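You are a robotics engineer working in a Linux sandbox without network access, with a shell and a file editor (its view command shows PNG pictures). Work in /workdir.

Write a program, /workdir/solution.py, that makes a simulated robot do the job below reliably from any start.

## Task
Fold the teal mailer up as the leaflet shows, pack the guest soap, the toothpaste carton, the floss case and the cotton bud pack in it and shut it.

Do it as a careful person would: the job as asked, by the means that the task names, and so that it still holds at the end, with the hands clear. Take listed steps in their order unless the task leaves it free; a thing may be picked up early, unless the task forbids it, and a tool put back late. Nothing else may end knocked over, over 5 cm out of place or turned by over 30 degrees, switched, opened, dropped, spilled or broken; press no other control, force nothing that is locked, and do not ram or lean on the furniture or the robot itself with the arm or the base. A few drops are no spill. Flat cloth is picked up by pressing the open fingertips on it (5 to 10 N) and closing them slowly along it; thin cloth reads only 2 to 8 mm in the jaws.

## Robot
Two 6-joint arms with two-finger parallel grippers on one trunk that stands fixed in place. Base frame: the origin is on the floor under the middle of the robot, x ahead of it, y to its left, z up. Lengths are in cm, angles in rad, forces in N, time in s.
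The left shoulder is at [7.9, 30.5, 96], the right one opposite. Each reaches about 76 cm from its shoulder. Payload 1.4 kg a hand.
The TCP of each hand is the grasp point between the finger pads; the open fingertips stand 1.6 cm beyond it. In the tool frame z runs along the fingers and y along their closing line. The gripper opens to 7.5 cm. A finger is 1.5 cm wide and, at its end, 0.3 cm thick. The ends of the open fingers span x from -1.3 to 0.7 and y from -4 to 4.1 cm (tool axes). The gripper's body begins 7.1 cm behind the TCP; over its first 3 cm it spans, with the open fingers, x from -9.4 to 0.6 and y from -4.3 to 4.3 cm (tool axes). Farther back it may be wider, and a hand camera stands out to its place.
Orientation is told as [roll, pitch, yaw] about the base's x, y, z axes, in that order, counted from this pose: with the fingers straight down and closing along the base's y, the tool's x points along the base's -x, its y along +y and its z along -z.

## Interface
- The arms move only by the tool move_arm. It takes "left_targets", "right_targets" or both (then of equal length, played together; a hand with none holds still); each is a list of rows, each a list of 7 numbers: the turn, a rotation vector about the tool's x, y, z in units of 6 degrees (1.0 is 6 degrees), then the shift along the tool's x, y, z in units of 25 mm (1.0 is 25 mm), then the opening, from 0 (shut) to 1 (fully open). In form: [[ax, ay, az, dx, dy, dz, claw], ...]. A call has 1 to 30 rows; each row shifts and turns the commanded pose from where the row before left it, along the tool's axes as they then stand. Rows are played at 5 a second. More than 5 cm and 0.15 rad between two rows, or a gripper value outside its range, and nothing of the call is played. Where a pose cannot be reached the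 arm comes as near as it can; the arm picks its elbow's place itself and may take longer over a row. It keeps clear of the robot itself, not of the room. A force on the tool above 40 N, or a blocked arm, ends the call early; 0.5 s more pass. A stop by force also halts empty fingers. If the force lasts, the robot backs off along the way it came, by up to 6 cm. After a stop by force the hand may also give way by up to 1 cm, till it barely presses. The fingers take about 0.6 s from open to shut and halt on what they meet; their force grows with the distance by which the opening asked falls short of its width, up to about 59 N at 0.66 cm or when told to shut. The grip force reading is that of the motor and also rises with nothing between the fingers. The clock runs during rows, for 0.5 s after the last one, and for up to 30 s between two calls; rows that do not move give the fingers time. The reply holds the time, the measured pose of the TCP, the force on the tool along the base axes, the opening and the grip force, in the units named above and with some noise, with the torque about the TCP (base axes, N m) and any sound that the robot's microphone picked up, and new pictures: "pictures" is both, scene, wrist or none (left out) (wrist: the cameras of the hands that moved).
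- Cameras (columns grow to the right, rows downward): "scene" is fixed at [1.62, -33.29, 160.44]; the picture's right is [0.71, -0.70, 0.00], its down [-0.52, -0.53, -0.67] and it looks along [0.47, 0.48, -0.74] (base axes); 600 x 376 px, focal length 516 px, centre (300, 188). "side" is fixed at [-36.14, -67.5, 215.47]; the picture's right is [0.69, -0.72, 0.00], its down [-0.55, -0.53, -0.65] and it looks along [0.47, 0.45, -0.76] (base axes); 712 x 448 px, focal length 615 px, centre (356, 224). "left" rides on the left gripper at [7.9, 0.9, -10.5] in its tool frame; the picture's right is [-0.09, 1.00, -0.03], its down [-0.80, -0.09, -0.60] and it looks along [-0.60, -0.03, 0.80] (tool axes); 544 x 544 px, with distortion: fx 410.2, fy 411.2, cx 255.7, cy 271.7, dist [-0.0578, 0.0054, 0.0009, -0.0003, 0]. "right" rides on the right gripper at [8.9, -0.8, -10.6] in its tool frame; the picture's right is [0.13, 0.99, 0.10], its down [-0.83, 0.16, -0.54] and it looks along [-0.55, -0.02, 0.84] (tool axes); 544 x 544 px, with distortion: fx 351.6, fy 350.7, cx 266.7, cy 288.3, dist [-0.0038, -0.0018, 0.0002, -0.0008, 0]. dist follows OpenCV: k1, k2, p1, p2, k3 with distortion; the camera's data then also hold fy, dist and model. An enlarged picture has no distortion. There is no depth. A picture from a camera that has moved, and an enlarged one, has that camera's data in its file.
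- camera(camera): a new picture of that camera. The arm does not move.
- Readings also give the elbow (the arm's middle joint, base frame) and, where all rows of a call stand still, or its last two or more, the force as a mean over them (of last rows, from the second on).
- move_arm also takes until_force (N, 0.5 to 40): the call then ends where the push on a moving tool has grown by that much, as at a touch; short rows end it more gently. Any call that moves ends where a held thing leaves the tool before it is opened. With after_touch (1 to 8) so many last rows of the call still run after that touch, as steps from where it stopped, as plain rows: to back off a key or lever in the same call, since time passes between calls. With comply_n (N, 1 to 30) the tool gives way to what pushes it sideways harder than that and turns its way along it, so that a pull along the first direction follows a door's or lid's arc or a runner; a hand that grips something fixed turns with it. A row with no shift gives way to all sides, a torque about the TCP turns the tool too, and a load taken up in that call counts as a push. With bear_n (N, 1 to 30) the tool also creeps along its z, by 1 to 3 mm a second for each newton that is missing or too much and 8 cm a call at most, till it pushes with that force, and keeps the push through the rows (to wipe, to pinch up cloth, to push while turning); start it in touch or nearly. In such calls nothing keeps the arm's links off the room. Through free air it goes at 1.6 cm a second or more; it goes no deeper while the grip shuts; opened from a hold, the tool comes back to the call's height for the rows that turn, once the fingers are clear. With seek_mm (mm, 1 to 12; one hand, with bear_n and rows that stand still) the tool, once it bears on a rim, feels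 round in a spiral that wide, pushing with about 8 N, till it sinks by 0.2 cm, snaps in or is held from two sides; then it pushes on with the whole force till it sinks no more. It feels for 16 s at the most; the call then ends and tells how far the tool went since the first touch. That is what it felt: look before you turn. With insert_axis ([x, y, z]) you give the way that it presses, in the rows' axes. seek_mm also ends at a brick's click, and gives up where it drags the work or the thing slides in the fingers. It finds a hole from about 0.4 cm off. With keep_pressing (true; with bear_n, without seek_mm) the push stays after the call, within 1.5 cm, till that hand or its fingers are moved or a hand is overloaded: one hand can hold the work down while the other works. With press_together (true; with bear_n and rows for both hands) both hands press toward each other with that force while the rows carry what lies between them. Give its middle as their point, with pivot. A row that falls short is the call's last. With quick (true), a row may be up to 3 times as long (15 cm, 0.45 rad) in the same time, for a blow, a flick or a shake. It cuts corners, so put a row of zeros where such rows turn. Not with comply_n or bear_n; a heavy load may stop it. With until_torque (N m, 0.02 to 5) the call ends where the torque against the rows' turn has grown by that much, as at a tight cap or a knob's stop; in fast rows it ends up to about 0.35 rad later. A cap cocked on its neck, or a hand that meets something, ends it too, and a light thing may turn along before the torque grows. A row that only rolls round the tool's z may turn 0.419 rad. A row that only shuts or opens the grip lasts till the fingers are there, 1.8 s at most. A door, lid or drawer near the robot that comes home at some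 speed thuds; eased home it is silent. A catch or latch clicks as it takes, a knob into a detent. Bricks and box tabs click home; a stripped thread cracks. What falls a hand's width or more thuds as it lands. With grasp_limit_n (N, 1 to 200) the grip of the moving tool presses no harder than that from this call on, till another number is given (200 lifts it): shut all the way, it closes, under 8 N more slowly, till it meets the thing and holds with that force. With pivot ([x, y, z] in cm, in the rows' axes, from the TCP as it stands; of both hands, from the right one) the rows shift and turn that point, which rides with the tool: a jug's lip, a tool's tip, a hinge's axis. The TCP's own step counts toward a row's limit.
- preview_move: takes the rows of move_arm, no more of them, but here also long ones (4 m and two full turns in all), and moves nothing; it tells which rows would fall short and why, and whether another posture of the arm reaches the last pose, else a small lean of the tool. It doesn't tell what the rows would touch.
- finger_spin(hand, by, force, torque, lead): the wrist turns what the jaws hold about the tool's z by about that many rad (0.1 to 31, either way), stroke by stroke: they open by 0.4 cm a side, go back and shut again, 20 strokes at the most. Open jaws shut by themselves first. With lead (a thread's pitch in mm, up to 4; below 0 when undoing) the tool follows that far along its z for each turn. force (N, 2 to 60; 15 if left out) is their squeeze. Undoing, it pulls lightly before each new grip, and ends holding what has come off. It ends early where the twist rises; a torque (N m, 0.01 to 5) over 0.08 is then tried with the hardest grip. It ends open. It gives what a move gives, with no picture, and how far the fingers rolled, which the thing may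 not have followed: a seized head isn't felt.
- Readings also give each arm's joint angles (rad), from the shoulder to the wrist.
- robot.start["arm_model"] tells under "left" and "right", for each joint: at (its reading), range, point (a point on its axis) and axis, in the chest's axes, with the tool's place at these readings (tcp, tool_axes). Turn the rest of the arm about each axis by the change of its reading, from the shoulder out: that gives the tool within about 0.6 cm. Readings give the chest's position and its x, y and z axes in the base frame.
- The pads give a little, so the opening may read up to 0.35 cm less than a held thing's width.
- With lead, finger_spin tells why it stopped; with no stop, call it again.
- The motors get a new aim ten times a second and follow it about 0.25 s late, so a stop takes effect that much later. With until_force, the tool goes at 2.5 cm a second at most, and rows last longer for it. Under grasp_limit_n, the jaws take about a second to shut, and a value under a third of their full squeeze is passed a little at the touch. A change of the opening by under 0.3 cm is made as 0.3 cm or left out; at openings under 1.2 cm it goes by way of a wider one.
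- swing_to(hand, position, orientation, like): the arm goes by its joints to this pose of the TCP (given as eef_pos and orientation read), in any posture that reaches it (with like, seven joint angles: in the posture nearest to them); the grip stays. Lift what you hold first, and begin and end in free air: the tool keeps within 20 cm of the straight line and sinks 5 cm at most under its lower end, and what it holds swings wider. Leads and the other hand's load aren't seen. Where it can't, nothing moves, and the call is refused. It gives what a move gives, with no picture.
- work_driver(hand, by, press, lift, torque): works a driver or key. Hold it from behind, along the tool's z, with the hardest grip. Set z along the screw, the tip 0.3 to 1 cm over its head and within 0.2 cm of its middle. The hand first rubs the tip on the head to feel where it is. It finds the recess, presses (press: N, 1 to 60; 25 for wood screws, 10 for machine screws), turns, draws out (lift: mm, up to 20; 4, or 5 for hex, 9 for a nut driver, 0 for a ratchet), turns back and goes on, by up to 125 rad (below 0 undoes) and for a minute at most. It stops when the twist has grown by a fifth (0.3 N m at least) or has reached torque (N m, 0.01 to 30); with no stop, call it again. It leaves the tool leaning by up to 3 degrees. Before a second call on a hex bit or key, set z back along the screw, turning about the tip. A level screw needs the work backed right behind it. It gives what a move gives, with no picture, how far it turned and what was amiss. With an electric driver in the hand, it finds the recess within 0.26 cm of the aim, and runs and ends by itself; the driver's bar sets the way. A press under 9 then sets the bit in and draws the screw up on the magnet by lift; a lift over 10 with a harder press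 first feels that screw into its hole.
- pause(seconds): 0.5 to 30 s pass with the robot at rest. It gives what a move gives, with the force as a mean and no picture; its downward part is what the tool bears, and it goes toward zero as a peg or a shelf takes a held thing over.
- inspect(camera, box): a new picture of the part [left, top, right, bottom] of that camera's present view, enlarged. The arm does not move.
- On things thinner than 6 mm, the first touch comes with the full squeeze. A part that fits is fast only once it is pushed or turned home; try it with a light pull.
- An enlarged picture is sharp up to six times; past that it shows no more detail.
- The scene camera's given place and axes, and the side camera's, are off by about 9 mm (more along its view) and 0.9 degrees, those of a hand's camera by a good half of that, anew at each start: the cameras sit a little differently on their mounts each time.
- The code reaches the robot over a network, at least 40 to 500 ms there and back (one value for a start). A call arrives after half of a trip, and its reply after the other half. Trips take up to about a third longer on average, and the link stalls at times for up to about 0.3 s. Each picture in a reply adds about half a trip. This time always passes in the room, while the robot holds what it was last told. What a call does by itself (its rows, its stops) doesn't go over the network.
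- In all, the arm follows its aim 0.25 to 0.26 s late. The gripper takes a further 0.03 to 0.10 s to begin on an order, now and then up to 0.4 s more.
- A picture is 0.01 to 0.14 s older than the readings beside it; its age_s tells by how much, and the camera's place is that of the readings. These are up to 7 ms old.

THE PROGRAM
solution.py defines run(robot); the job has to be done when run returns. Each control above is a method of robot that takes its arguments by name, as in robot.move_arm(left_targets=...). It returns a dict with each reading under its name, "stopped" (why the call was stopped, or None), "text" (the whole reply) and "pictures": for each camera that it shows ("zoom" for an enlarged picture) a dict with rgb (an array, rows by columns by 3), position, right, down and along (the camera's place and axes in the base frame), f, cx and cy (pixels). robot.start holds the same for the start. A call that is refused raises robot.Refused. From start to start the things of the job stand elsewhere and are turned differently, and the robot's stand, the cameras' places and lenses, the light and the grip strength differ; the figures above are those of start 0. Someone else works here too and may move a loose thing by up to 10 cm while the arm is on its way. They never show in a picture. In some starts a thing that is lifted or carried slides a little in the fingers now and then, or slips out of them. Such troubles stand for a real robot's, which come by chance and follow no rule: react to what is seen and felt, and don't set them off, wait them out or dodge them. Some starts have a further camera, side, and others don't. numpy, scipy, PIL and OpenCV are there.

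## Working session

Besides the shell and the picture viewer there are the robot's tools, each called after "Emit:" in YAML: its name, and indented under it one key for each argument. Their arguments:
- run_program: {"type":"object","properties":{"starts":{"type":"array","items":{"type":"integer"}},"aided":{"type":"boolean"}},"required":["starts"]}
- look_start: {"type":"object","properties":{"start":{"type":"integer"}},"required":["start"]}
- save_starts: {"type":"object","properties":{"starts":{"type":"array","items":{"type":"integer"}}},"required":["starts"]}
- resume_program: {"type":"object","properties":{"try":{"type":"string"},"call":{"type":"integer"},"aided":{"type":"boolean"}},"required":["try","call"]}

Start 0 reads:
time_s: 0.0
left_eef_pos: [31.31, 37.77, 99.62]
left_orientation: [0.005, 0.0, -0.007]
left_ft_force: [0.5, 0.1, -0.6]
left_moment: [0.02, -0.01, 0.03]
left_gripper_width: 7.5
left_gripper_force: 0.0
left_joint angles: [-0.253, 0.131, 0.0, 1.62, 1.389, 1.576, -0.26]
left_elbow: [11.29, 31.4, 122.21]
right_eef_pos: [30.79, -37.57, 94.8]
right_orientation: [-0.01, 0.005, -0.001]
right_ft_force: [-0.7, 0.1, -0.2]
right_moment: [0.02, -0.02, -0.02]
right_gripper_width: 7.5
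right_gripper_force: 0.1
right_joint angles: [-0.248, 0.122, 0.0, 1.824, 1.199, 1.581, -0.246]
right_elbow: [11.08, -31.3, 122.21]
chest position: [0.0, -0.0, 96.02]
chest axes: [[1.0, -0.0002, 0.0], [0.0002, 1.0, 0.0], [0.0, 0.0, 1.0]]
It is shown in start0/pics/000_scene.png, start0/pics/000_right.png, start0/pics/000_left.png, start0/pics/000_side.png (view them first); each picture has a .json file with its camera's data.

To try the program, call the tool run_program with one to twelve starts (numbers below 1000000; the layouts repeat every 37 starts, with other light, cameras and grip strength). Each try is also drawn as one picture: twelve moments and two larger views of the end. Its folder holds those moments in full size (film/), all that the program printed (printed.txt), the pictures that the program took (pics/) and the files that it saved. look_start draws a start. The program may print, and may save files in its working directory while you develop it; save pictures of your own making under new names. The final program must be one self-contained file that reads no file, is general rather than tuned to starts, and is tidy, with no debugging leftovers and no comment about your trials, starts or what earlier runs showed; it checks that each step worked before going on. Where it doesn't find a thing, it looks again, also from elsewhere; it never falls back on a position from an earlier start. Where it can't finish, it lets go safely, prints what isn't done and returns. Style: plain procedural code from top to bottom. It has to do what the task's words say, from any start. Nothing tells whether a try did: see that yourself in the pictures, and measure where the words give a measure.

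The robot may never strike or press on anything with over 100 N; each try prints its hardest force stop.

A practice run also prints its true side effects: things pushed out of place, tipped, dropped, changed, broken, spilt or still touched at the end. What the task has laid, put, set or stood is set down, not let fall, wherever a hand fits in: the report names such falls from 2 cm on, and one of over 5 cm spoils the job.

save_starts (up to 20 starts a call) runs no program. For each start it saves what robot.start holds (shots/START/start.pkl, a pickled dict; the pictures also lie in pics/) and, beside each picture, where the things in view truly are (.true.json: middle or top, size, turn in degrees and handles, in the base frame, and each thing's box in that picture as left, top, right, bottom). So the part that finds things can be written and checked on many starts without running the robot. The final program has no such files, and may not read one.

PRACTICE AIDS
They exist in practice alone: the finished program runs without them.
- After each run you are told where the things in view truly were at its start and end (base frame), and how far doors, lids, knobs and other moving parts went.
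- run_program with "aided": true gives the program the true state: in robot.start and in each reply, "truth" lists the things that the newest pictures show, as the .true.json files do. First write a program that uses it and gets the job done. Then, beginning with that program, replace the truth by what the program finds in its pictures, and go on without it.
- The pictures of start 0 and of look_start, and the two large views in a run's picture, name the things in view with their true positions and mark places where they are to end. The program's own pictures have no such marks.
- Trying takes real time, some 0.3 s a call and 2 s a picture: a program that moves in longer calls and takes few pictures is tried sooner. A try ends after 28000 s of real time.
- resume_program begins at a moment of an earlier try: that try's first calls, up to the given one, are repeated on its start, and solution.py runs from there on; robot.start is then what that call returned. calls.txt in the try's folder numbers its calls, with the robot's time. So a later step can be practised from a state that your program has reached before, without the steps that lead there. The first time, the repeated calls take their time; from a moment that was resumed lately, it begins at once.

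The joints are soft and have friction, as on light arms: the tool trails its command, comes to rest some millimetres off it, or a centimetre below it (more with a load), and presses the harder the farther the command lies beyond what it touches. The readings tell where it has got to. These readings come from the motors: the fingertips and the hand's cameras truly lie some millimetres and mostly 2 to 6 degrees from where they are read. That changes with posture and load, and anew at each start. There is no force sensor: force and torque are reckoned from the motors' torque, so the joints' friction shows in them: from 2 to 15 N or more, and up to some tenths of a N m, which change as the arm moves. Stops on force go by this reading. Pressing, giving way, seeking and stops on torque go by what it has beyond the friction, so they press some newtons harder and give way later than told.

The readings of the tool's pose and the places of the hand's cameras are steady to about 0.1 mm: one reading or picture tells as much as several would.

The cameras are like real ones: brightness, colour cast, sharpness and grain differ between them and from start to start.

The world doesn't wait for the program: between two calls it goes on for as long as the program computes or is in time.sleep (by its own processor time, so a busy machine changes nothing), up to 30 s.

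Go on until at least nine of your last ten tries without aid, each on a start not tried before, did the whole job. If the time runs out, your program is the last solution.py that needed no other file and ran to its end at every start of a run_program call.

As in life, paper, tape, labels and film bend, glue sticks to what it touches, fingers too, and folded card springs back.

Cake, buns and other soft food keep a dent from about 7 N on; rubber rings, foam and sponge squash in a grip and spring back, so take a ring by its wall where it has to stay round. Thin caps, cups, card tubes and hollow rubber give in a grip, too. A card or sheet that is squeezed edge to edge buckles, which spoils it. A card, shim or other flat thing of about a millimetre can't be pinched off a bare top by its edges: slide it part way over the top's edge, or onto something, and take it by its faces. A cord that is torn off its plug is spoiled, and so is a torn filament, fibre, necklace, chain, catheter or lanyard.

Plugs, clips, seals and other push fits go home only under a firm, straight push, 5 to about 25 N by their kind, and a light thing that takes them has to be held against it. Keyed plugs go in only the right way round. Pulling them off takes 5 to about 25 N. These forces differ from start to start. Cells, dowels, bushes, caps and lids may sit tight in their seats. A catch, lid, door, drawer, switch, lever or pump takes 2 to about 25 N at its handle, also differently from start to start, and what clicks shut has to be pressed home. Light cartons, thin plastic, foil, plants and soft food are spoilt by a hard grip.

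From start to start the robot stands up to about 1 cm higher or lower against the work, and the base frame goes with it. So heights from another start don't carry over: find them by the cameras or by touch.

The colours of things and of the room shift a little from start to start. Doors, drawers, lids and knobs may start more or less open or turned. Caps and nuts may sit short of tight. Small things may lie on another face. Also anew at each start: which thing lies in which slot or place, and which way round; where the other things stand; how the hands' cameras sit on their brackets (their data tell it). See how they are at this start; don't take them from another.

```bash
cd /workdir; ls -laR . | head -50; cat start0/pics/*.json; nproc; free -g; python3 -V
```

```text
.:
total 16
drwxr-xr-x  4 agent agent 4096 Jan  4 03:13 .
drwxr-xr-x 22 root  root  4096 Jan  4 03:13 ..
drwxr-xr-x  2 agent agent 4096 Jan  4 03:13 pics
drwxr-xr-x  3 agent agent 4096 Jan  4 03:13 start0

./pics:
total 8
drwxr-xr-x 2 agent agent 4096 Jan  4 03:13 .
drwxr-xr-x 4 agent agent 4096 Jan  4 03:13 ..

./start0:
total 12
drwxr-xr-x 3 agent agent 4096 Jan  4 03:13 .
drwxr-xr-x 4 agent agent 4096 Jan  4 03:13 ..
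drwxr-xr-x 2 agent agent 4096 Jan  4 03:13 pics

./start0/pics:
total 1476
drwxr-xr-x 2 agent agent   4096 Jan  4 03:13 .
drwxr-xr-x 3 agent agent   4096 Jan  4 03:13 ..
-rw-r--r-- 1 agent agent    274 Jan  1  1970 000_left.json
-rw-r--r-- 1 agent agent 363201 Jan  1  1970 000_left.png
-rw-r--r-- 1 agent agent    277 Jan  1  1970 000_right.json
-rw-r--r-- 1 agent agent 374344 Jan  1  1970 000_right.png
-rw-r--r-- 1 agent agent    195 Jan  1  1970 000_scene.json
-rw-r--r-- 1 agent agent 315748 Jan  1  1970 000_scene.png
-rw-r--r-- 1 agent agent    195 Jan  1  1970 000_side.json
-rw-r--r-- 1 agent agent 423136 Jan  1  1970 000_side.png
{"position": [23.47, 38.63, 110.22], "right": [0.0964, 0.9946, 0.0388], "down": [0.7965, -0.1005, 0.5963], "along": [0.597, -0.0265, -0.8018], "f": 410.2, "cx": 255.7, "cy": 271.7, "fy": 411.2, "dist": [-0.0578, 0.0054, 0.0009, -0.0003, 0], "model": "radial", "age_s": 0.09}{"position": [22.0, -38.21, 105.5], "right": [-0.1248, 0.9857, -0.1138], "down": [0.8286, 0.1667, 0.5344], "along": [0.5458, -0.0276, -0.8375], "f": 351.6, "cx": 266.7, "cy": 288.3, "fy": 350.7, "dist": [-0.0038, -0.0018, 0.0002, -0.0008, 0], "model": "radial", "age_s": 0.089}{"position": [1.62, -33.29, 160.44], "right": [0.715, -0.6991, 0.0], "down": [-0.5201, -0.5319, -0.6683], "along": [0.4672, 0.4778, -0.7439], "f": 516.5, "cx": 300.0, "cy": 188.0, "age_s": 0.106}{"position": [-36.14, -67.5, 215.47], "right": [0.6908, -0.723, 0.0], "down": [-0.5506, -0.526, -0.6482], "along": [0.4687, 0.4478, -0.7615], "f": 615.4, "cx": 356.0, "cy": 224.0, "age_s": 0.092}2
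               total        used        free      shared  buff/cache   available
Mem:               3           0           3           0           0           3
Swap:              0           0           0
Python 3.13.15
```

View /workdir/start0/pics/000_scene.png

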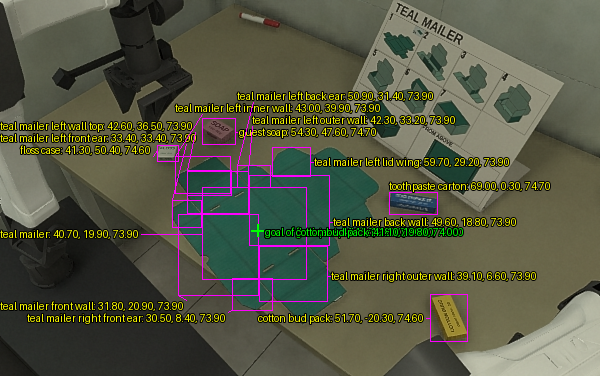

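View /workdir/start0/pics/000_right.png

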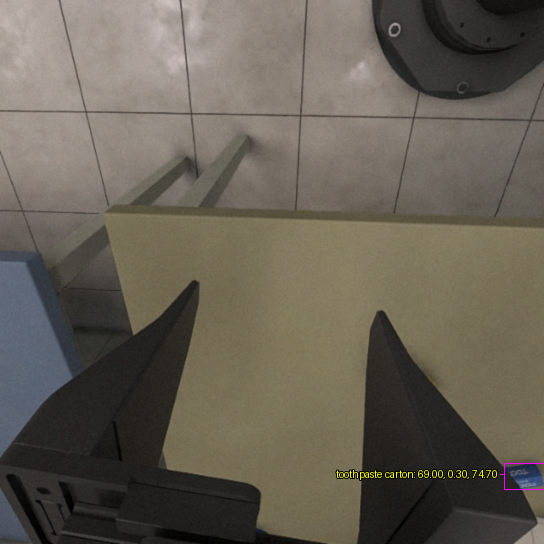

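View /workdir/start0/pics/000_left.png

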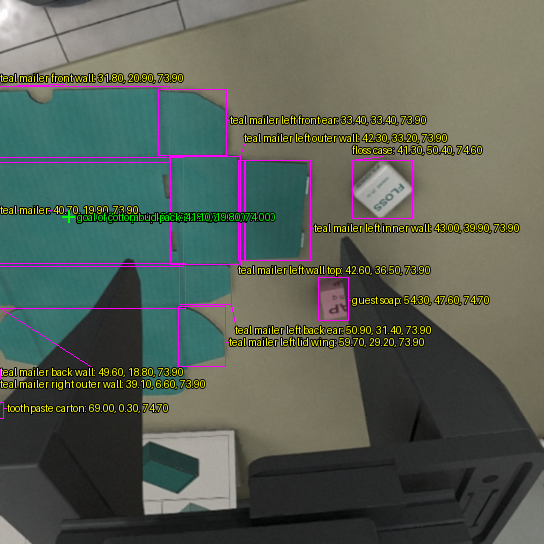

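View /workdir/start0/pics/000_side.png

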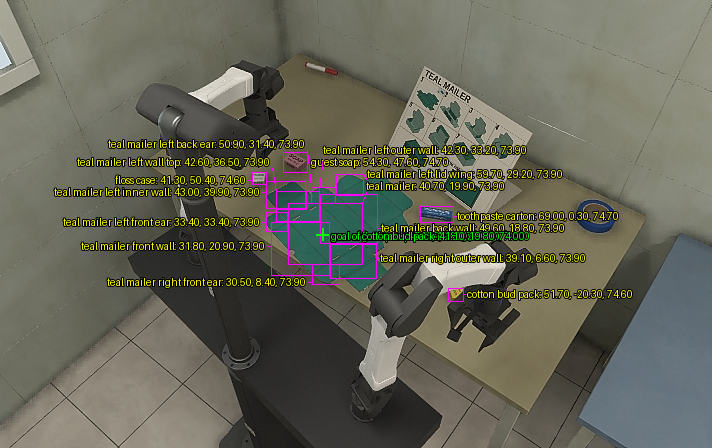

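Emit:
save_starts:
  starts: [0,1,2,3,4,5,6,7,8,9,10,11,12,13,14,15,16,17,18,19]

```text
shots/0: start.pkl, pics/000_scene.true.json, pics/000_right.true.json, pics/000_left.true.json, pics/000_side.true.json
shots/1: start.pkl, pics/000_scene.true.json, pics/000_right.true.json, pics/000_left.true.json, pics/000_side.true.json
shots/2: start.pkl, pics/000_scene.true.json, pics/000_right.true.json, pics/000_left.true.json, pics/000_side.true.json
shots/3: start.pkl, pics/000_scene.true.json, pics/000_right.true.json, pics/000_left.true.json, pics/000_side.true.json
shots/4: start.pkl, pics/000_scene.true.json, pics/000_right.true.json, pics/000_left.true.json, pics/000_side.true.json
shots/5: start.pkl, pics/000_scene.true.json, pics/000_right.true.json, pics/000_left.true.json, pics/000_side.true.json
shots/6: start.pkl, pics/000_scene.true.json, pics/000_right.true.json, pics/000_left.true.json, pics/000_side.true.json
shots/7: start.pkl, pics/000_scene.true.json, pics/000_right.true.json, pics/000_left.true.json, pics/000_side.true.json
shots/8: start.pkl, pics/000_scene.true.json, pics/000_right.true.json, pics/000_left.true.json, pics/000_side.true.json
shots/9: start.pkl, pics/000_scene.true.json, pics/000_right.true.json, pics/000_left.true.json, pics/000_side.true.json
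shots/10: start.pkl, pics/000_scene.true.json, pics/000_right.true.json, pics/000_left.true.json, pics/000_side.true.json
shots/11: start.pkl, pics/000_scene.true.json, pics/000_right.true.json, pics/000_left.true.json, pics/000_side.true.json
shots/12: start.pkl, pics/000_scene.true.json, pics/000_right.true.json, pics/000_left.true.json, pics/000_side.true.json
shots/13: start.pkl, pics/000_scene.true.json, pics/000_right.true.json, pics/000_left.true.json, pics/000_side.true.json
shots/14: start.pkl, pics/000_scene.true.json, pics/000_right.true.json, pics/000_left.true.json, pics/000_side.true.json
shots/15: start.pkl, pics/000_scene.true.json, pics/000_right.true.json, pics/000_left.true.json, pics/000_side.true.json
shots/16: start.pkl, pics/000_scene.true.json, pics/000_right.true.json, pics/000_left.true.json, pics/000_side.true.json
shots/17: start.pkl, pics/000_scene.true.json, pics/000_right.true.json, pics/000_left.true.json, pics/000_side.true.json
shots/18: start.pkl, pics/000_scene.true.json, pics/000_right.true.json, pics/000_left.true.json, pics/000_side.true.json
shots/19: start.pkl, pics/000_scene.true.json, pics/000_right.true.json, pics/000_left.true.json, pics/000_side.true.json
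```

```bash
cd /workdir; cat > solution.py <<'E'
def run(robot):
    s=robot.start
    for k,v in s.items():
        if k!='pictures': print(k, v)
    r=robot.inspect(camera='scene', box=[330,0,570,200])
    print(r['text'])
    r=robot.inspect(camera='scene', box=[360,0,470,90])
    r=robot.inspect(camera='scene', box=[440,30,560,130])
    r=robot.inspect(camera='scene', box=[340,60,460,160])
    r=robot.inspect(camera='scene', box=[410,100,530,200])
    r=robot.inspect(camera='scene', box=[160,130,400,330])
    print(r.keys())
E
```

```text
(no output)
```

Emit:
run_program:
  starts: [0]
  aided: true

```text
start 0: the program ran to its end; ended at 2 s after 6 calls; force stops 0; side effects: none; picture: runs/002_start0/film.png
truly, at the start (base frame, cm): teal mailer middle [40.7, 19.9, 73.9], turned -97.0 degrees; guest soap middle [54.3, 47.6, 74.7], turned -84.0 degrees; teal mailer inside top [41.1, 19.8, 74.0], turned -97.0 degrees; toothpaste carton middle [69.0, 0.3, 74.7], turned -58.0 degrees; floss case middle [41.3, 50.4, 74.6], turned -47.0 degrees; cotton bud pack middle [51.7, -20.3, 74.6], turned 56.0 degrees; teal mailer left front ear middle [33.4, 33.4, 73.9], turned to -0.0 degrees (shut 90.0, open 0.0); teal mailer left wall top middle [42.6, 36.5, 73.9], turned to 0.0 degrees (shut 90.0, open 0.0); teal mailer left outer wall middle [42.3, 33.2, 73.9], turned to -0.0 degrees (shut 90.0, open 0.0); teal mailer left inner wall middle [43.0, 39.9, 73.9], turned to 0.0 degrees (shut 90.0, open 0.0); teal mailer front wall middle [31.8, 20.9, 73.9], turned to 0.0 degrees (shut 90.0, open 0.0); teal mailer left back ear middle [50.9, 31.4, 73.9], turned to 0.0 degrees (shut 90.0, open 0.0); teal mailer back wall middle [49.6,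 18.8, 73.9], turned to -0.0 degrees (shut 90.0, open 0.0); teal mailer right front ear middle [30.5, 8.4, 73.9], turned to -0.0 degrees (shut 90.0, open 0.0); teal mailer left lid wing middle [59.7, 29.2, 73.9], turned to 0.0 degrees (shut 90.0, open 0.0); teal mailer right outer wall middle [39.1, 6.6, 73.9], turned to -0.0 degrees (shut 90.0, open 0.0)
truly, at the end (base frame, cm): teal mailer middle [40.7, 19.9, 73.9], turned -97.0 degrees; guest soap middle [54.3, 47.6, 74.7], turned -84.0 degrees; teal mailer inside top [41.1, 19.8, 74.0], turned -97.0 degrees; toothpaste carton middle [69.0, 0.3, 74.7], turned -58.0 degrees; floss case middle [41.3, 50.4, 74.6], turned -47.0 degrees; cotton bud pack middle [51.7, -20.3, 74.6], turned 56.0 degrees; teal mailer left front ear middle [33.4, 33.4, 73.9], turned to -0.0 degrees (shut 90.0, open 0.0); teal mailer left wall top middle [42.6, 36.5, 73.9], turned to 0.0 degrees (shut 90.0, open 0.0); teal mailer left outer wall middle [42.3, 33.2, 73.9], turned to -0.0 degrees (shut 90.0, open 0.0); teal mailer left inner wall middle [43.0, 39.9, 73.9], turned to 0.0 degrees (shut 90.0, open 0.0); teal mailer front wall middle [31.8, 20.9, 73.9], turned to 0.0 degrees (shut 90.0, open 0.0); teal mailer left back ear middle [50.9, 31.4, 73.9], turned to 0.0 degrees (shut 90.0, open 0.0); teal mailer back wall middle [49.6, 18.8, 73.9], turned to -0.0 degrees (shut 90.0, open 0.0); teal mailer right front ear middle [30.5, 8.4, 73.9], turned to -0.0 degrees (shut 90.0, open 0.0); teal mailer left lid wing middle [59.7, 29.2, 73.9], turned to 0.0 degrees (shut 90.0, open 0.0); teal mailer right outer wall middle [39.1, 6.6, 73.9], turned to -0.0 degrees (shut 90.0, open 0.0)
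truly, parts that move: teal mailer left front ear turns from 90 (shut) to 0 (open) degrees: -0 at the start, -0 to -0 on the way, -0 at the end; teal mailer left wall top turns from 90 (shut) to 0 (open) degrees: 0 at the start, 0 to 0 on the way, 0 at the end; teal mailer left outer wall turns from 90 (shut) to 0 (open) degrees: -0 at the start, -0 to -0 on the way, -0 at the end; teal mailer left inner wall turns from 90 (shut) to 0 (open) degrees: 0 at the start, 0 to 0 on the way, 0 at the end; teal mailer front wall turns from 90 (shut) to 0 (open) degrees: 0 at the start, 0 to 0 on the way, 0 at the end; teal mailer left back ear turns from 90 (shut) to 0 (open) degrees: 0 at the start, 0 to 0 on the way, 0 at the end; teal mailer back wall turns from 90 (shut) to 0 (open) degrees: -0 at the start, -0 to -0 on the way, -0 at the end; teal mailer right front ear turns from 90 (shut) to 0 (open) degrees: -0 at the start, -0 to -0 on the way, -0 at the end
], 'pivot': [50.8, 28.7, 73.9], 'now': 0.0, 'shut_open': [90.0, 0.0]}, {'name': 'teal mailer back wall', 'centre': [49.6, 18.8, 73.9], 'moves': 'turns', 'axis': [-0.12, -0.99, 0.0], 'pivot': [46.6, 19.2, 73.9], 'now': -0.0, 'shut_open': [90.0, 0.0]}, {'name': 'teal mailer right front ear', 'centre': [30.5, 8.4, 73.9], 'handles': [[30.6, 6.3, 73.9]], 'moves': 'turns', 'axis': [-0.99, 0.12, 0.0], 'pivot': [30.6, 11.0, 73.9], 'now': -0.0, 'shut_open': [90.0, 0.0]}, {'name': 'teal mailer left lid wing', 'centre': [59.7, 29.2, 73.9], 'handles': [[61.2, 31.2, 73.9]], 'moves': 'turns', 'axis': [0.99, -0.12, 0.0], 'pivot': [59.2, 27.0, 73.9], 'now': 0.0, 'shut_open': [90.0, 0.0]}, {'name': 'teal mailer right outer wall', 'centre': [39.1, 6.6, 73.9], 'moves': 'turns', 'axis': [-0.99, 0.12, 0.0], 'pivot': [39.5, 9.6, 73.9],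 'now': -0.0, 'shut_open': [90.0, 0.0]}]
arm_model {'left': {'at': [-0.25237, 0.13142, 0.0, 1.61967, 1.38893, 1.57568, -0.25988], 'range': [[-2.58309, 3.01942], [-1.53589, 2.05949], [0.0, 0.0], [0.03491, 3.05433], [-1.53589, 1.53589], [0.03491, 3.10669], [-2.05949, 2.05949]], 'point': [[6.0, 30.0, -4.09], [7.94, 30.5, 0.0], [7.94, 30.5, 0.0], [11.29, 31.36, 26.17], [35.67, 37.65, 27.68], [39.5, 38.64, 20.29], [35.68, 37.67, 16.75]], 'axis': [[0.0, 0.0, -1.0], [-0.2497, 0.9683, 0.0], [0.0, 0.0, 0.0], [-0.2497, 0.9683, 0.0], [-0.2497, 0.9683, 0.0], [0.9683, 0.2497, 0.0016], [-0.0003, -0.0051, 1.0]], 'slides': [False, False, False, False, False, False, False], 'tcp': [31.28, 37.77, 3.65], 'tool_axes': [[-1.0, 0.0075, -0.0003], [0.0075, 1.0, 0.0051], [0.0003, 0.0051, -1.0]]}, 'right': {'at': [-0.24731, 0.12252, 0.0, 1.82404, 1.19817, 1.58197, -0.24539], 'range': [[-2.58309, 3.01942], [-1.53589, 2.05949], [0.0, 0.0], [0.03491, 3.05433], [-1.53589, 1.53589], [0.03491, 3.10669], [-2.05949, 2.05949]], 'point': [[6.0, -30.0, -4.09], [7.94, -30.49, 0.0], [7.94, -30.49, 0.0], [11.07, -31.28, 26.2], [35.3, -37.39, 22.79], [39.11, -38.36, 15.38], [35.25, -37.43, 11.86]], 'axis': [[0.0, 0.0, 1.0], [0.2448, 0.9696, 0.0], [0.0, 0.0, 0.0], [0.2448, 0.9696, 0.0], [0.2448, 0.9696, 0.0], [-0.9696, 0.2448, 0.0033], [-0.0059, -0.01, -0.9999]], 'slides': [False, False, False, False, False, False, False], 'tcp': [30.78, -37.55, -1.21], 'tool_axes': [[-1.0, 0.0019, 0.0059], [0.0019, 0.9999, -0.01], [-0.0059, -0.01, -0.9999]]}}
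1.88 times; it has an f, cx and cy of its own
dict_keys(['stopped', 'text', '1.88 times; it has an f, cx and cy of its own', 'truth', 'pictures'])
```

```bash
cd /workdir; ls -R runs | head -50; cat runs/002_start0/printed.txt | head -c 9000; echo; cat runs/002_start0/calls.txt
```

```text
runs:
002_start0

runs/002_start0:
calls.txt
film
film.png
pics
printed.txt
solution.py

runs/002_start0/film:
00_0s.png
01_0s.png
02_0s.png
03_0s.png
04_0s.png
05_0s.png
06_2s.png
07_2s.png
08_2s.png
09_2s.png
10_2s.png
11_2s.png

runs/002_start0/pics:
000_left.json
000_left.png
000_right.json
000_right.png
000_scene.json
000_scene.png
000_side.json
000_side.png
001_zoom.json
001_zoom.png
002_zoom.json
002_zoom.png
003_zoom.json
003_zoom.png
004_zoom.json
004_zoom.png
005_zoom.json
005_zoom.png
006_zoom.json
006_zoom.png
stopped None
text time_s: 0.0
left_eef_pos: [31.31, 37.77, 99.62]
left_orientation: [0.005, 0.0, -0.007]
left_ft_force: [0.5, 0.1, -0.6]
left_moment: [0.02, -0.01, 0.03]
left_gripper_width: 7.5
left_gripper_force: 0.0
left_joint angles: [-0.253, 0.131, 0.0, 1.62, 1.389, 1.576, -0.26]
left_elbow: [11.29, 31.4, 122.21]
right_eef_pos: [30.79, -37.57, 94.8]
right_orientation: [-0.01, 0.005, -0.001]
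right_ft_force: [-0.7, 0.1, -0.2]
right_moment: [0.02, -0.02, -0.02]
right_gripper_width: 7.5
right_gripper_force: 0.1
right_joint angles: [-0.248, 0.122, 0.0, 1.824, 1.199, 1.581, -0.246]
right_elbow: [11.08, -31.3, 122.21]
chest position: [0.0, -0.0, 96.02]
chest axes: [[1.0, -0.0002, 0.0], [0.0002, 1.0, 0.0], [0.0, 0.0, 1.0]]
time_s 0.0
left_eef_pos [31.31, 37.77, 99.62]
left_orientation [0.005, 0.0, -0.007]
left_ft_force [0.5, 0.1, -0.6]
left_moment [0.02, -0.01, 0.03]
left_gripper_width 7.5
left_gripper_force 0.0
left_joint angles [-0.253, 0.131, 0.0, 1.62, 1.389, 1.576, -0.26]
left_elbow [11.29, 31.4, 122.21]
right_eef_pos [30.79, -37.57, 94.8]
right_orientation [-0.01, 0.005, -0.001]
right_ft_force [-0.7, 0.1, -0.2]
right_moment [0.02, -0.02, -0.02]
right_gripper_width 7.5
right_gripper_force 0.1
right_joint angles [-0.248, 0.122, 0.0, 1.824, 1.199, 1.581, -0.246]
right_elbow [11.08, -31.3, 122.21]
chest position [0.0, -0.0, 96.02]
chest axes [[1.0, -0.0002, 0.0], [0.0002, 1.0, 0.0], [0.0, 0.0, 1.0]]
truth [{'name': 'teal mailer', 'centre': [40.7, 19.9, 73.9], 'size': [20.6, 11.8, 0.3], 'yaw': -97.0, 'tilt': 0, 'foot_top_z': [73.7, 74.0]}, {'name': 'guest soap', 'centre': [54.3, 47.6, 74.7], 'size': [6.6, 4.4, 2.0], 'yaw': -84.0, 'tilt': 0, 'foot_top_z': [73.7, 75.7]}, {'name': 'teal mailer inside', 'top': [41.1, 19.8, 74.0], 'size': [16.2, 9.1], 'yaw': -97.0}, {'name': 'toothpaste carton', 'centre': [69.0, 0.3, 74.7], 'size': [9.6, 2.6, 2.0], 'yaw': -58.0, 'tilt': 0, 'foot_top_z': [73.7, 75.7]}, {'name': 'floss case', 'centre': [41.3, 50.4, 74.6], 'size': [4.2, 4.2, 1.7], 'yaw': -47.0, 'tilt': 0, 'foot_top_z': [73.7, 75.4]}, {'name': 'cotton bud pack', 'centre': [51.7, -20.3, 74.6], 'size': [7.8, 3.6, 1.8], 'yaw': 56.0, 'tilt': 0, 'foot_top_z': [73.7, 75.5]}, {'name':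 'teal mailer left front ear', 'centre': [33.4, 33.4, 73.9], 'handles': [[34.0, 35.4, 73.9]], 'moves': 'turns', 'axis': [0.99, -0.12, 0.0], 'pivot': [32.9, 30.8, 73.9], 'now': -0.0, 'shut_open': [90.0, 0.0]}, {'name': 'teal mailer left wall top', 'centre': [42.6, 36.5, 73.9], 'moves': 'turns', 'axis': [0.99, -0.12, 0.0], 'pivot': [42.6, 36.2, 73.9], 'now': 0.0, 'shut_open': [90.0, 0.0]}, {'name': 'teal mailer left outer wall', 'centre': [42.3, 33.2, 73.9], 'moves': 'turns', 'axis': [0.99, -0.12, 0.0], 'pivot': [41.9, 30.1, 73.9], 'now': -0.0, 'shut_open': [90.0, 0.0]}, {'name': 'teal mailer left inner wall', 'centre': [43.0, 39.9, 73.9], 'handles': [[43.3, 42.1, 73.9]], 'moves': 'turns', 'axis': [0.99, -0.12, 0.0], 'pivot': [42.7, 36.9, 73.9], 'now': 0.0, 'shut_open': [90.0, 0.0]}, {'name': 'teal mailer front wall', 'centre': [31.8, 20.9, 73.9], 'moves': 'turns', 'axis': [0.12, 0.99, 0.0], 'pivot': [34.8, 20.6, 73.9], 'now': 0.0, 'shut_open': [90.0, 0.0]}, {'name': 'teal mailer left back ear', 'centre': [50.9, 31.4, 73.9], 'handles': [[50.8, 33.5, 73.9]], 'moves': 'turns', 'axis': [0.99, -0.12, 0.0], 'pivot': [50.8, 28.7, 73.9], 'now': 0.0, 'shut_open': [90.0, 0.0]}, {'name': 'teal mailer back wall', 'centre': [49.6, 18.8, 73.9], 'moves': 'turns', 'axis': [-0.12, -0.99, 0.0], 'pivot': [46.6, 19.2, 73.9], 'now': -0.0, 'shut_open': [90.0, 0.0]}, {'name': 'teal mailer right front ear', 'centre': [30.5, 8.4, 73.9], 'handles': [[30.6, 6.3, 73.9]], 'moves': 'turns', 'axis': [-0.99, 0.12, 0.0], 'pivot': [30.6, 11.0, 73.9], 'now': -0.0, 'shut_open': [90.0, 0.0]}, {'name': 'teal mailer left lid wing', 'centre': [59.7, 29.2, 73.9], 'handles': [[61.2, 31.2, 73.9]], 'moves': 'turns', 'axis': [0.99, -0.12, 0.0], 'pivot': [59.2, 27.0, 73.9], 'now': 0.0, 'shut_open': [90.0, 0.0]}, {'name':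 'teal mailer right outer wall', 'centre': [39.1, 6.6, 73.9], 'moves': 'turns', 'axis': [-0.99, 0.12, 0.0], 'pivot': [39.5, 9.6, 73.9], 'now': -0.0, 'shut_open': [90.0, 0.0]}]
arm_model {'left': {'at': [-0.25237, 0.13142, 0.0, 1.61967, 1.38893, 1.57568, -0.25988], 'range': [[-2.58309, 3.01942], [-1.53589, 2.05949], [0.0, 0.0], [0.03491, 3.05433], [-1.53589, 1.53589], [0.03491, 3.10669], [-2.05949, 2.05949]], 'point': [[6.0, 30.0, -4.09], [7.94, 30.5, 0.0], [7.94, 30.5, 0.0], [11.29, 31.36, 26.17], [35.67, 37.65, 27.68], [39.5, 38.64, 20.29], [35.68, 37.67, 16.75]], 'axis': [[0.0, 0.0, -1.0], [-0.2497, 0.9683, 0.0], [0.0, 0.0, 0.0], [-0.2497, 0.9683, 0.0], [-0.2497, 0.9683, 0.0], [0.9683, 0.2497, 0.0016], [-0.0003, -0.0051, 1.0]], 'slides': [False, False, False, False, False, False, False], 'tcp': [31.28, 37.77, 3.65], 'tool_axes': [[-1.0, 0.0075, -0.0003], [0.0075, 1.0, 0.0051], [0.0003, 0.0051, -1.0]]}, 'right': {'at': [-0.24731, 0.12252, 0.0, 1.82404, 1.19817, 1.58197, -0.24539], 'range': [[-2.58309, 3.01942], [-1.53589, 2.05949], [0.0, 0.0], [0.03491, 3.05433], [-1.53589, 1.53589], [0.03491, 3.10669], [-2.05949, 2.05949]], 'point': [[6.0, -30.0, -4.09], [7.94, -30.49, 0.0], [7.94, -30.49, 0.0], [11.07, -31.28, 26.2], [35.3, -37.39, 22.79], [39.11, -38.36, 15.38], [35.25, -37.43, 11.86]], 'axis': [[0.0, 0.0, 1.0], [0.2448, 0.9696, 0.0], [0.0, 0.0, 0.0], [0.2448, 0.9696, 0.0], [0.2448, 0.9696, 0.0], [-0.9696, 0.2448, 0.0033], [-0.0059, -0.01, -0.9999]], 'slides': [False, False, False, False, False, False, False], 'tcp': [30.78, -37.55, -1.21], 'tool_axes': [[-1.0, 0.0019, 0.0059], [0.0019, 0.9999, -0.01], [-0.0059, -0.01, -0.9999]]}}
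1.88 times; it has an f, cx and cy of its own
dict_keys(['stopped', 'text', '1.88 times; it has an f, cx and cy of its own', 'truth', 'pictures'])

1 0.1 s inspect
2 0.4 s inspect
3 0.7 s inspect
4 0.9 s inspect
5 1.2 s inspect
6 1.5 s inspect
```

View /workdir/runs/002_start0/pics/001_zoom.png

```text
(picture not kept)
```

View /workdir/runs/002_start0/pics/002_zoom.png

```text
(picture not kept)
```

View /workdir/runs/002_start0/pics/003_zoom.png

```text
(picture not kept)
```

View /workdir/runs/002_start0/pics/004_zoom.png

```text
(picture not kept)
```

View /workdir/runs/002_start0/pics/006_zoom.png

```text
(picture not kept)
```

```bash
cd /workdir; cat > mont.py <<'E'
import sys,cv2,numpy as np
def mont(files,out,cols,scale=1.0,labels=None):
    ims=[cv2.imread(f) if isinstance(f,str) else f for f in files]
    ims=[cv2.resize(i,None,fx=scale,fy=scale,interpolation=cv2.INTER_AREA) for i in ims]
    h=max(i.shape[0] for i in ims); w=max(i.shape[1] for i in ims)
    rows=(len(ims)+cols-1)//cols
    M=np.zeros((rows*h,cols*w,3),np.uint8)
    for k,i in enumerate(ims):
        r,c=divmod(k,cols); M[r*h:r*h+i.shape[0],c*w:c*w+i.shape[1]]=i
        if labels: cv2.putText(M,str(labels[k]),(c*w+4,r*h+16),0,0.55,(0,255,255),1)
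    cv2.imwrite(out,M)
if __name__=='__main__':
    mont(sys.argv[4:],sys.argv[1],int(sys.argv[2]),float(sys.argv[3]),[f.split('/')[-1][:-4] for f in sys.argv[4:]])
E
python3 -c "
from mont import mont
mont([f'shots/{i}/pics/000_scene.png' for i in range(20)],'m.png',4,0.8,list(range(20)))
import json
for i in range(20):
    t=json.load(open(f'shots/{i}/pics/000_scene.true.json'))
    if i==0: print(t)
    if isinstance(t,dict): t=t.get('things',t)
    print(i,[(x['name'][:8],x.get('centre'),x.get('size'),x.get('yaw')) for x in t if 'moves' not in x and 'inside' not in x['name']])
"; ls shots/*/pics/*side.png
```

```text
{'time_s': 0.0, 'things': [{'name': 'teal mailer', 'centre': [40.7, 19.9, 73.9], 'size': [20.6, 11.8, 0.3], 'yaw': -97.0, 'tilt': 0, 'foot_top_z': [73.7, 74.0], 'box': [202, 187, 306, 279]}, {'name': 'guest soap', 'centre': [54.3, 47.6, 74.7], 'size': [6.6, 4.4, 2.0], 'yaw': -84.0, 'tilt': 0, 'foot_top_z': [73.7, 75.7], 'box': [202, 118, 235, 144]}, {'name': 'teal mailer inside', 'top': [41.1, 19.8, 74.0], 'size': [16.2, 9.1], 'yaw': -97.0}, {'name': 'toothpaste carton', 'centre': [69.0, 0.3, 74.7], 'size': [9.6, 2.6, 2.0], 'yaw': -58.0, 'tilt': 0, 'foot_top_z': [73.7, 75.7], 'box': [389, 192, 437, 214]}, {'name': 'floss case', 'centre': [41.3, 50.4, 74.6], 'size': [4.2, 4.2, 1.7], 'yaw': -47.0, 'tilt': 0, 'foot_top_z': [73.7, 75.4], 'box': [157, 145, 178, 161]}, {'name': 'cotton bud pack', 'centre': [51.7, -20.3, 74.6], 'size': [7.8, 3.6, 1.8], 'yaw': 56.0, 'tilt': 0, 'foot_top_z': [73.7, 75.5], 'box': [430, 294, 467, 341]}, {'name': 'teal mailer left front ear', 'centre': [33.4, 33.4, 73.9], 'handles': [[34.0, 35.4, 73.9]], 'moves': 'turns', 'axis': [0.99, -0.12, 0.0], 'pivot': [32.9, 30.8, 73.9], 'now': -0.0, 'shut_open': [90.0, 0.0], 'box': [172, 200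, 201, 227]}, {'name': 'teal mailer left wall top', 'centre': [42.6, 36.5, 73.9], 'moves': 'turns', 'axis': [0.99, -0.12, 0.0], 'pivot': [42.6, 36.2, 73.9], 'now': 0.0, 'shut_open': [90.0, 0.0], 'box': [187, 170, 231, 195]}, {'name': 'teal mailer left outer wall', 'centre': [42.3, 33.2, 73.9], 'moves': 'turns', 'axis': [0.99, -0.12, 0.0], 'pivot': [41.9, 30.1, 73.9], 'now': -0.0, 'shut_open': [90.0, 0.0], 'box': [187, 171, 248, 213]}, {'name': 'teal mailer left inner wall', 'centre': [43.0, 39.9, 73.9], 'handles': [[43.3, 42.1, 73.9]], 'moves': 'turns', 'axis': [0.99, -0.12, 0.0], 'pivot': [42.7, 36.9, 73.9], 'now': 0.0, 'shut_open': [90.0, 0.0], 'box': [175, 156, 230, 193]}, {'name': 'teal mailer front wall', 'centre': [31.8, 20.9, 73.9], 'moves': 'turns', 'axis': [0.12, 0.99, 0.0], 'pivot': [34.8, 20.6, 73.9], 'now': 0.0, 'shut_open': [90.0, 0.0], 'box': [178, 214, 258, 295]}, {'name': 'teal mailer left back ear', 'centre': [50.9, 31.4, 73.9], 'handles': [[50.8, 33.5, 73.9]], 'moves': 'turns', 'axis': [0.99, -0.12, 0.0], 'pivot': [50.8, 28.7, 73.9], 'now': 0.0, 'shut_open': [90.0, 0.0], 'box': [237, 165, 270, 187]}, {'name': 'teal mailer back wall', 'centre': [49.6, 18.8, 73.9], 'moves': 'turns', 'axis': [-0.12, -0.99, 0.0], 'pivot': [46.6, 19.2, 73.9], 'now': -0.0, 'shut_open': [90.0, 0.0], 'box': [249, 175, 329, 245]}, {'name': 'teal mailer right front ear', 'centre': [30.5, 8.4, 73.9], 'handles': [[30.6, 6.3, 73.9]], 'moves': 'turns', 'axis': [-0.99, 0.12, 0.0], 'pivot': [30.6, 11.0, 73.9], 'now': -0.0, 'shut_open': [90.0, 0.0], 'box': [232, 278, 272, 310]}, {'name': 'teal mailer left lid wing', 'centre': [59.7, 29.2, 73.9], 'handles': [[61.2, 31.2, 73.9]], 'moves': 'turns', 'axis': [0.99, -0.12, 0.0], 'pivot': [59.2, 27.0, 73.9], 'now': 0.0, 'shut_open': [90.0, 0.0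], 'box': [272, 147, 310, 176]}, {'name': 'teal mailer right outer wall', 'centre': [39.1, 6.6, 73.9], 'moves': 'turns', 'axis': [-0.99, 0.12, 0.0], 'pivot': [39.5, 9.6, 73.9], 'now': -0.0, 'shut_open': [90.0, 0.0], 'box': [259, 246, 327, 301]}]}
0 [('teal mai', [40.7, 19.9, 73.9], [20.6, 11.8, 0.3], -97.0), ('guest so', [54.3, 47.6, 74.7], [6.6, 4.4, 2.0], -84.0), ('toothpas', [69.0, 0.3, 74.7], [9.6, 2.6, 2.0], -58.0), ('floss ca', [41.3, 50.4, 74.6], [4.2, 4.2, 1.7], -47.0), ('cotton b', [51.7, -20.3, 74.6], [7.8, 3.6, 1.8], 56.0)]
1 [('teal mai', [41.0, 2.6, 73.8], [20.6, 11.8, 0.3], 106.0), ('guest so', [32.4, 30.6, 74.7], [6.6, 4.4, 2.0], -125.0), ('toothpas', [33.4, -33.6, 74.7], [9.6, 2.6, 2.0], -135.0), ('floss ca', [56.9, -26.4, 74.5], [4.2, 4.2, 1.7], 49.0), ('cotton b', [34.5, 47.4, 74.6], [7.8, 3.6, 1.8], 163.0)]
2 [('teal mai', [44.3, 0.1, 73.8], [20.6, 11.8, 0.3], -86.0), ('guest so', [57.4, 19.9, 74.6], [6.6, 4.4, 2.0], 105.0), ('toothpas', [43.6, 29.6, 74.6], [9.6, 2.6, 2.0], 152.0), ('floss ca', [37.9, -30.4, 74.5], [4.2, 4.2, 1.7], 31.0), ('cotton b', [35.0, -24.1, 74.5], [7.8, 3.6, 1.8], -172.0)]
3 [('teal mai', [39.7, -1.1, 73.2], [20.6, 11.8, 0.3], -119.0), ('guest so', [22.7, 35.7, 74.0], [6.6, 4.4, 2.0], 25.0), ('toothpas', [40.9, -28.2, 74.0], [9.6, 2.6, 2.0], 98.0), ('floss ca', [23.9, -25.5, 73.9], [4.2, 4.2, 1.7], 95.0), ('cotton b', [46.6, 29.8, 73.9], [7.8, 3.6, 1.8], -55.0)]
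4 [('teal mai', [42.2, 13.3, 75.0], [20.6, 11.8, 0.3], -91.0), ('guest so', [52.5, 41.4, 75.9], [6.6, 4.4, 2.0], -129.0), ('toothpas', [29.4, 35.4, 75.9], [9.6, 2.6, 2.0], 96.0), ('floss ca', [65.0, -5.2, 75.7], [4.2, 4.2, 1.7], -96.0), ('cotton b', [51.6, -16.7, 75.8], [7.8, 3.6, 1.8], 21.0)]
5 [('teal mai', [47.9, 13.7, 73.8], [20.6, 11.8, 0.3], -173.0), ('guest so', [43.8, 33.0, 74.6], [6.6, 4.4, 2.0], -107.0), ('toothpas', [36.7, 49.1, 74.6], [9.6, 2.6, 2.0], -56.0), ('floss ca', [31.4, -7.9, 74.5], [4.2, 4.2, 1.7], 111.0), ('cotton b', [65.1, -17.0, 74.5], [7.8, 3.6, 1.8], 30.0)]
6 [('teal mai', [44.5, 4.7, 73.3], [20.6, 11.8, 0.3], -155.0), ('guest so', [64.9, -36.7, 74.2], [6.6, 4.4, 2.0], 57.0), ('toothpas', [60.5, 33.5, 74.2], [9.6, 2.6, 2.0], -46.0), ('floss ca', [32.0, 24.9, 74.0], [4.2, 4.2, 1.7], -123.0), ('cotton b', [34.7, -20.1, 74.1], [7.8, 3.6, 1.8], 63.0)]
7 [('teal mai', [53.6, 22.6, 74.5], [20.6, 11.8, 0.3], 102.0), ('guest so', [31.4, 46.7, 75.3], [6.6, 4.4, 2.0], 175.0), ('toothpas', [42.5, 53.1, 75.3], [9.6, 2.6, 2.0], 51.0), ('floss ca', [45.2, -21.1, 75.2], [4.2, 4.2, 1.7], 87.0), ('cotton b', [58.1, -30.1, 75.2], [7.8, 3.6, 1.8], 29.0)]
8 [('teal mai', [49.4, 14.0, 74.4], [20.6, 11.8, 0.3], 142.0), ('guest so', [40.9, -20.2, 75.3], [6.6, 4.4, 2.0], -59.0), ('toothpas', [36.3, 43.4, 75.3], [9.6, 2.6, 2.0], -149.0), ('floss ca', [45.3, 42.0, 75.1], [4.2, 4.2, 1.7], -38.0), ('cotton b', [48.6, -14.8, 75.2], [7.8, 3.6, 1.8], -143.0)]
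9 [('teal mai', [53.1, 9.4, 73.9], [20.6, 11.8, 0.3], 48.0), ('guest so', [69.4, -10.3, 74.7], [6.6, 4.4, 2.0], -122.0), ('toothpas', [67.1, 38.7, 74.7], [9.6, 2.6, 2.0], 122.0), ('floss ca', [52.6, 40.7, 74.6], [4.2, 4.2, 1.7], -77.0), ('cotton b', [39.8, -18.3, 74.6], [7.8, 3.6, 1.8], -139.0)]
10 [('teal mai', [46.2, 5.8, 75.0], [20.6, 11.8, 0.3], -115.0), ('guest so', [65.4, 37.4, 75.8], [6.6, 4.4, 2.0], 102.0), ('toothpas', [57.7, -21.8, 75.8], [9.6, 2.6, 2.0], 95.0), ('floss ca', [70.6, -29.8, 75.7], [4.2, 4.2, 1.7], 63.0), ('cotton b', [48.1, 37.0, 75.7], [7.8, 3.6, 1.8], -121.0)]
11 [('teal mai', [40.8, 15.2, 74.6], [20.6, 11.8, 0.3], -96.0), ('guest so', [52.3, -12.4, 75.4], [6.6, 4.4, 2.0], 160.0), ('toothpas', [52.0, 52.0, 75.4], [9.6, 2.6, 2.0], 142.0), ('floss ca', [30.3, -14.5, 75.3], [4.2, 4.2, 1.7], 41.0), ('cotton b', [31.4, 42.5, 75.3], [7.8, 3.6, 1.8], -15.0)]
12 [('teal mai', [43.4, -0.2, 73.6], [20.6, 11.8, 0.3], -156.0), ('guest so', [31.8, -34.0, 74.5], [6.6, 4.4, 2.0], 145.0), ('toothpas', [44.9, 27.2, 74.5], [9.6, 2.6, 2.0], 177.0), ('floss ca', [40.2, -30.4, 74.3], [4.2, 4.2, 1.7], -172.0), ('cotton b', [28.5, 38.1, 74.4], [7.8, 3.6, 1.8], 172.0)]
13 [('teal mai', [38.6, -5.8, 73.5], [20.6, 11.8, 0.3], -102.0), ('guest so', [58.6, 24.4, 74.3], [6.6, 4.4, 2.0], 3.0), ('toothpas', [52.8, -42.7, 74.3], [9.6, 2.6, 2.0], 146.0), ('floss ca', [55.1, -30.3, 74.2], [4.2, 4.2, 1.7], 95.0), ('cotton b', [34.8, 28.8, 74.2], [7.8, 3.6, 1.8], 159.0)]
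14 [('teal mai', [45.2, -3.1, 74.3], [20.6, 11.8, 0.3], -47.0), ('guest so', [48.7, -27.3, 75.2], [6.6, 4.4, 2.0], -113.0), ('toothpas', [44.5, 27.5, 75.2], [9.6, 2.6, 2.0], 108.0), ('floss ca', [33.1, -27.2, 75.0], [4.2, 4.2, 1.7], 40.0), ('cotton b', [38.7, 23.2, 75.1], [7.8, 3.6, 1.8], -78.0)]
15 [('teal mai', [43.2, 2.8, 73.5], [20.6, 11.8, 0.3], -106.0), ('guest so', [46.4, -27.1, 74.3], [6.6, 4.4, 2.0], 170.0), ('toothpas', [44.7, 46.1, 74.3], [9.6, 2.6, 2.0], 146.0), ('floss ca', [58.5, -31.3, 74.2], [4.2, 4.2, 1.7], 87.0), ('cotton b', [33.3, 28.2, 74.2], [7.8, 3.6, 1.8], -55.0)]
16 [('teal mai', [40.8, 7.9, 73.8], [20.6, 11.8, 0.3], -107.0), ('guest so', [71.6, -8.0, 74.7], [6.6, 4.4, 2.0], -172.0), ('toothpas', [55.9, 34.5, 74.7], [9.6, 2.6, 2.0], 126.0), ('floss ca', [45.6, 50.3, 74.5], [4.2, 4.2, 1.7], -66.0), ('cotton b', [36.1, -19.7, 74.6], [7.8, 3.6, 1.8], -71.0)]
17 [('teal mai', [40.9, 0.4, 75.1], [20.6, 11.8, 0.3], -95.0), ('guest so', [57.0, -22.8, 75.9], [6.6, 4.4, 2.0], 168.0), ('toothpas', [49.2, -33.0, 75.9], [9.6, 2.6, 2.0], 66.0), ('floss ca', [53.7, 22.1, 75.8], [4.2, 4.2, 1.7], 169.0), ('cotton b', [42.5, 32.0, 75.8], [7.8, 3.6, 1.8], -46.0)]
18 [('teal mai', [43.5, 0.5, 74.0], [20.6, 11.8, 0.3], 145.0), ('guest so', [24.3, -39.2, 74.9], [6.6, 4.4, 2.0], -38.0), ('toothpas', [40.9, 20.9, 74.9], [9.6, 2.6, 2.0], -6.0), ('floss ca', [33.1, -50.1, 74.7], [4.2, 4.2, 1.7], -22.0), ('cotton b', [54.2, 30.3, 74.8], [7.8, 3.6, 1.8], -28.0)]
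19 [('teal mai', [38.4, 15.6, 73.4], [20.6, 11.8, 0.3], -96.0), ('guest so', [41.1, -14.6, 74.3], [6.6, 4.4, 2.0], -66.0), ('toothpas', [51.6, 34.1, 74.3], [9.6, 2.6, 2.0], 102.0), ('floss ca', [59.8, -8.0, 74.1], [4.2, 4.2, 1.7], -79.0), ('cotton b', [54.9, 47.3, 74.2], [7.8, 3.6, 1.8], -49.0)]
shots/0/pics/000_side.png
shots/1/pics/000_side.png
shots/10/pics/000_side.png
shots/11/pics/000_side.png
shots/12/pics/000_side.png
shots/13/pics/000_side.png
shots/14/pics/000_side.png
shots/15/pics/000_side.png
shots/16/pics/000_side.png
shots/17/pics/000_side.png
shots/18/pics/000_side.png
shots/19/pics/000_side.png
shots/2/pics/000_side.png
shots/3/pics/000_side.png
shots/4/pics/000_side.png
shots/5/pics/000_side.png
shots/6/pics/000_side.png
shots/7/pics/000_side.png
shots/8/pics/000_side.png
shots/9/pics/000_side.png
```

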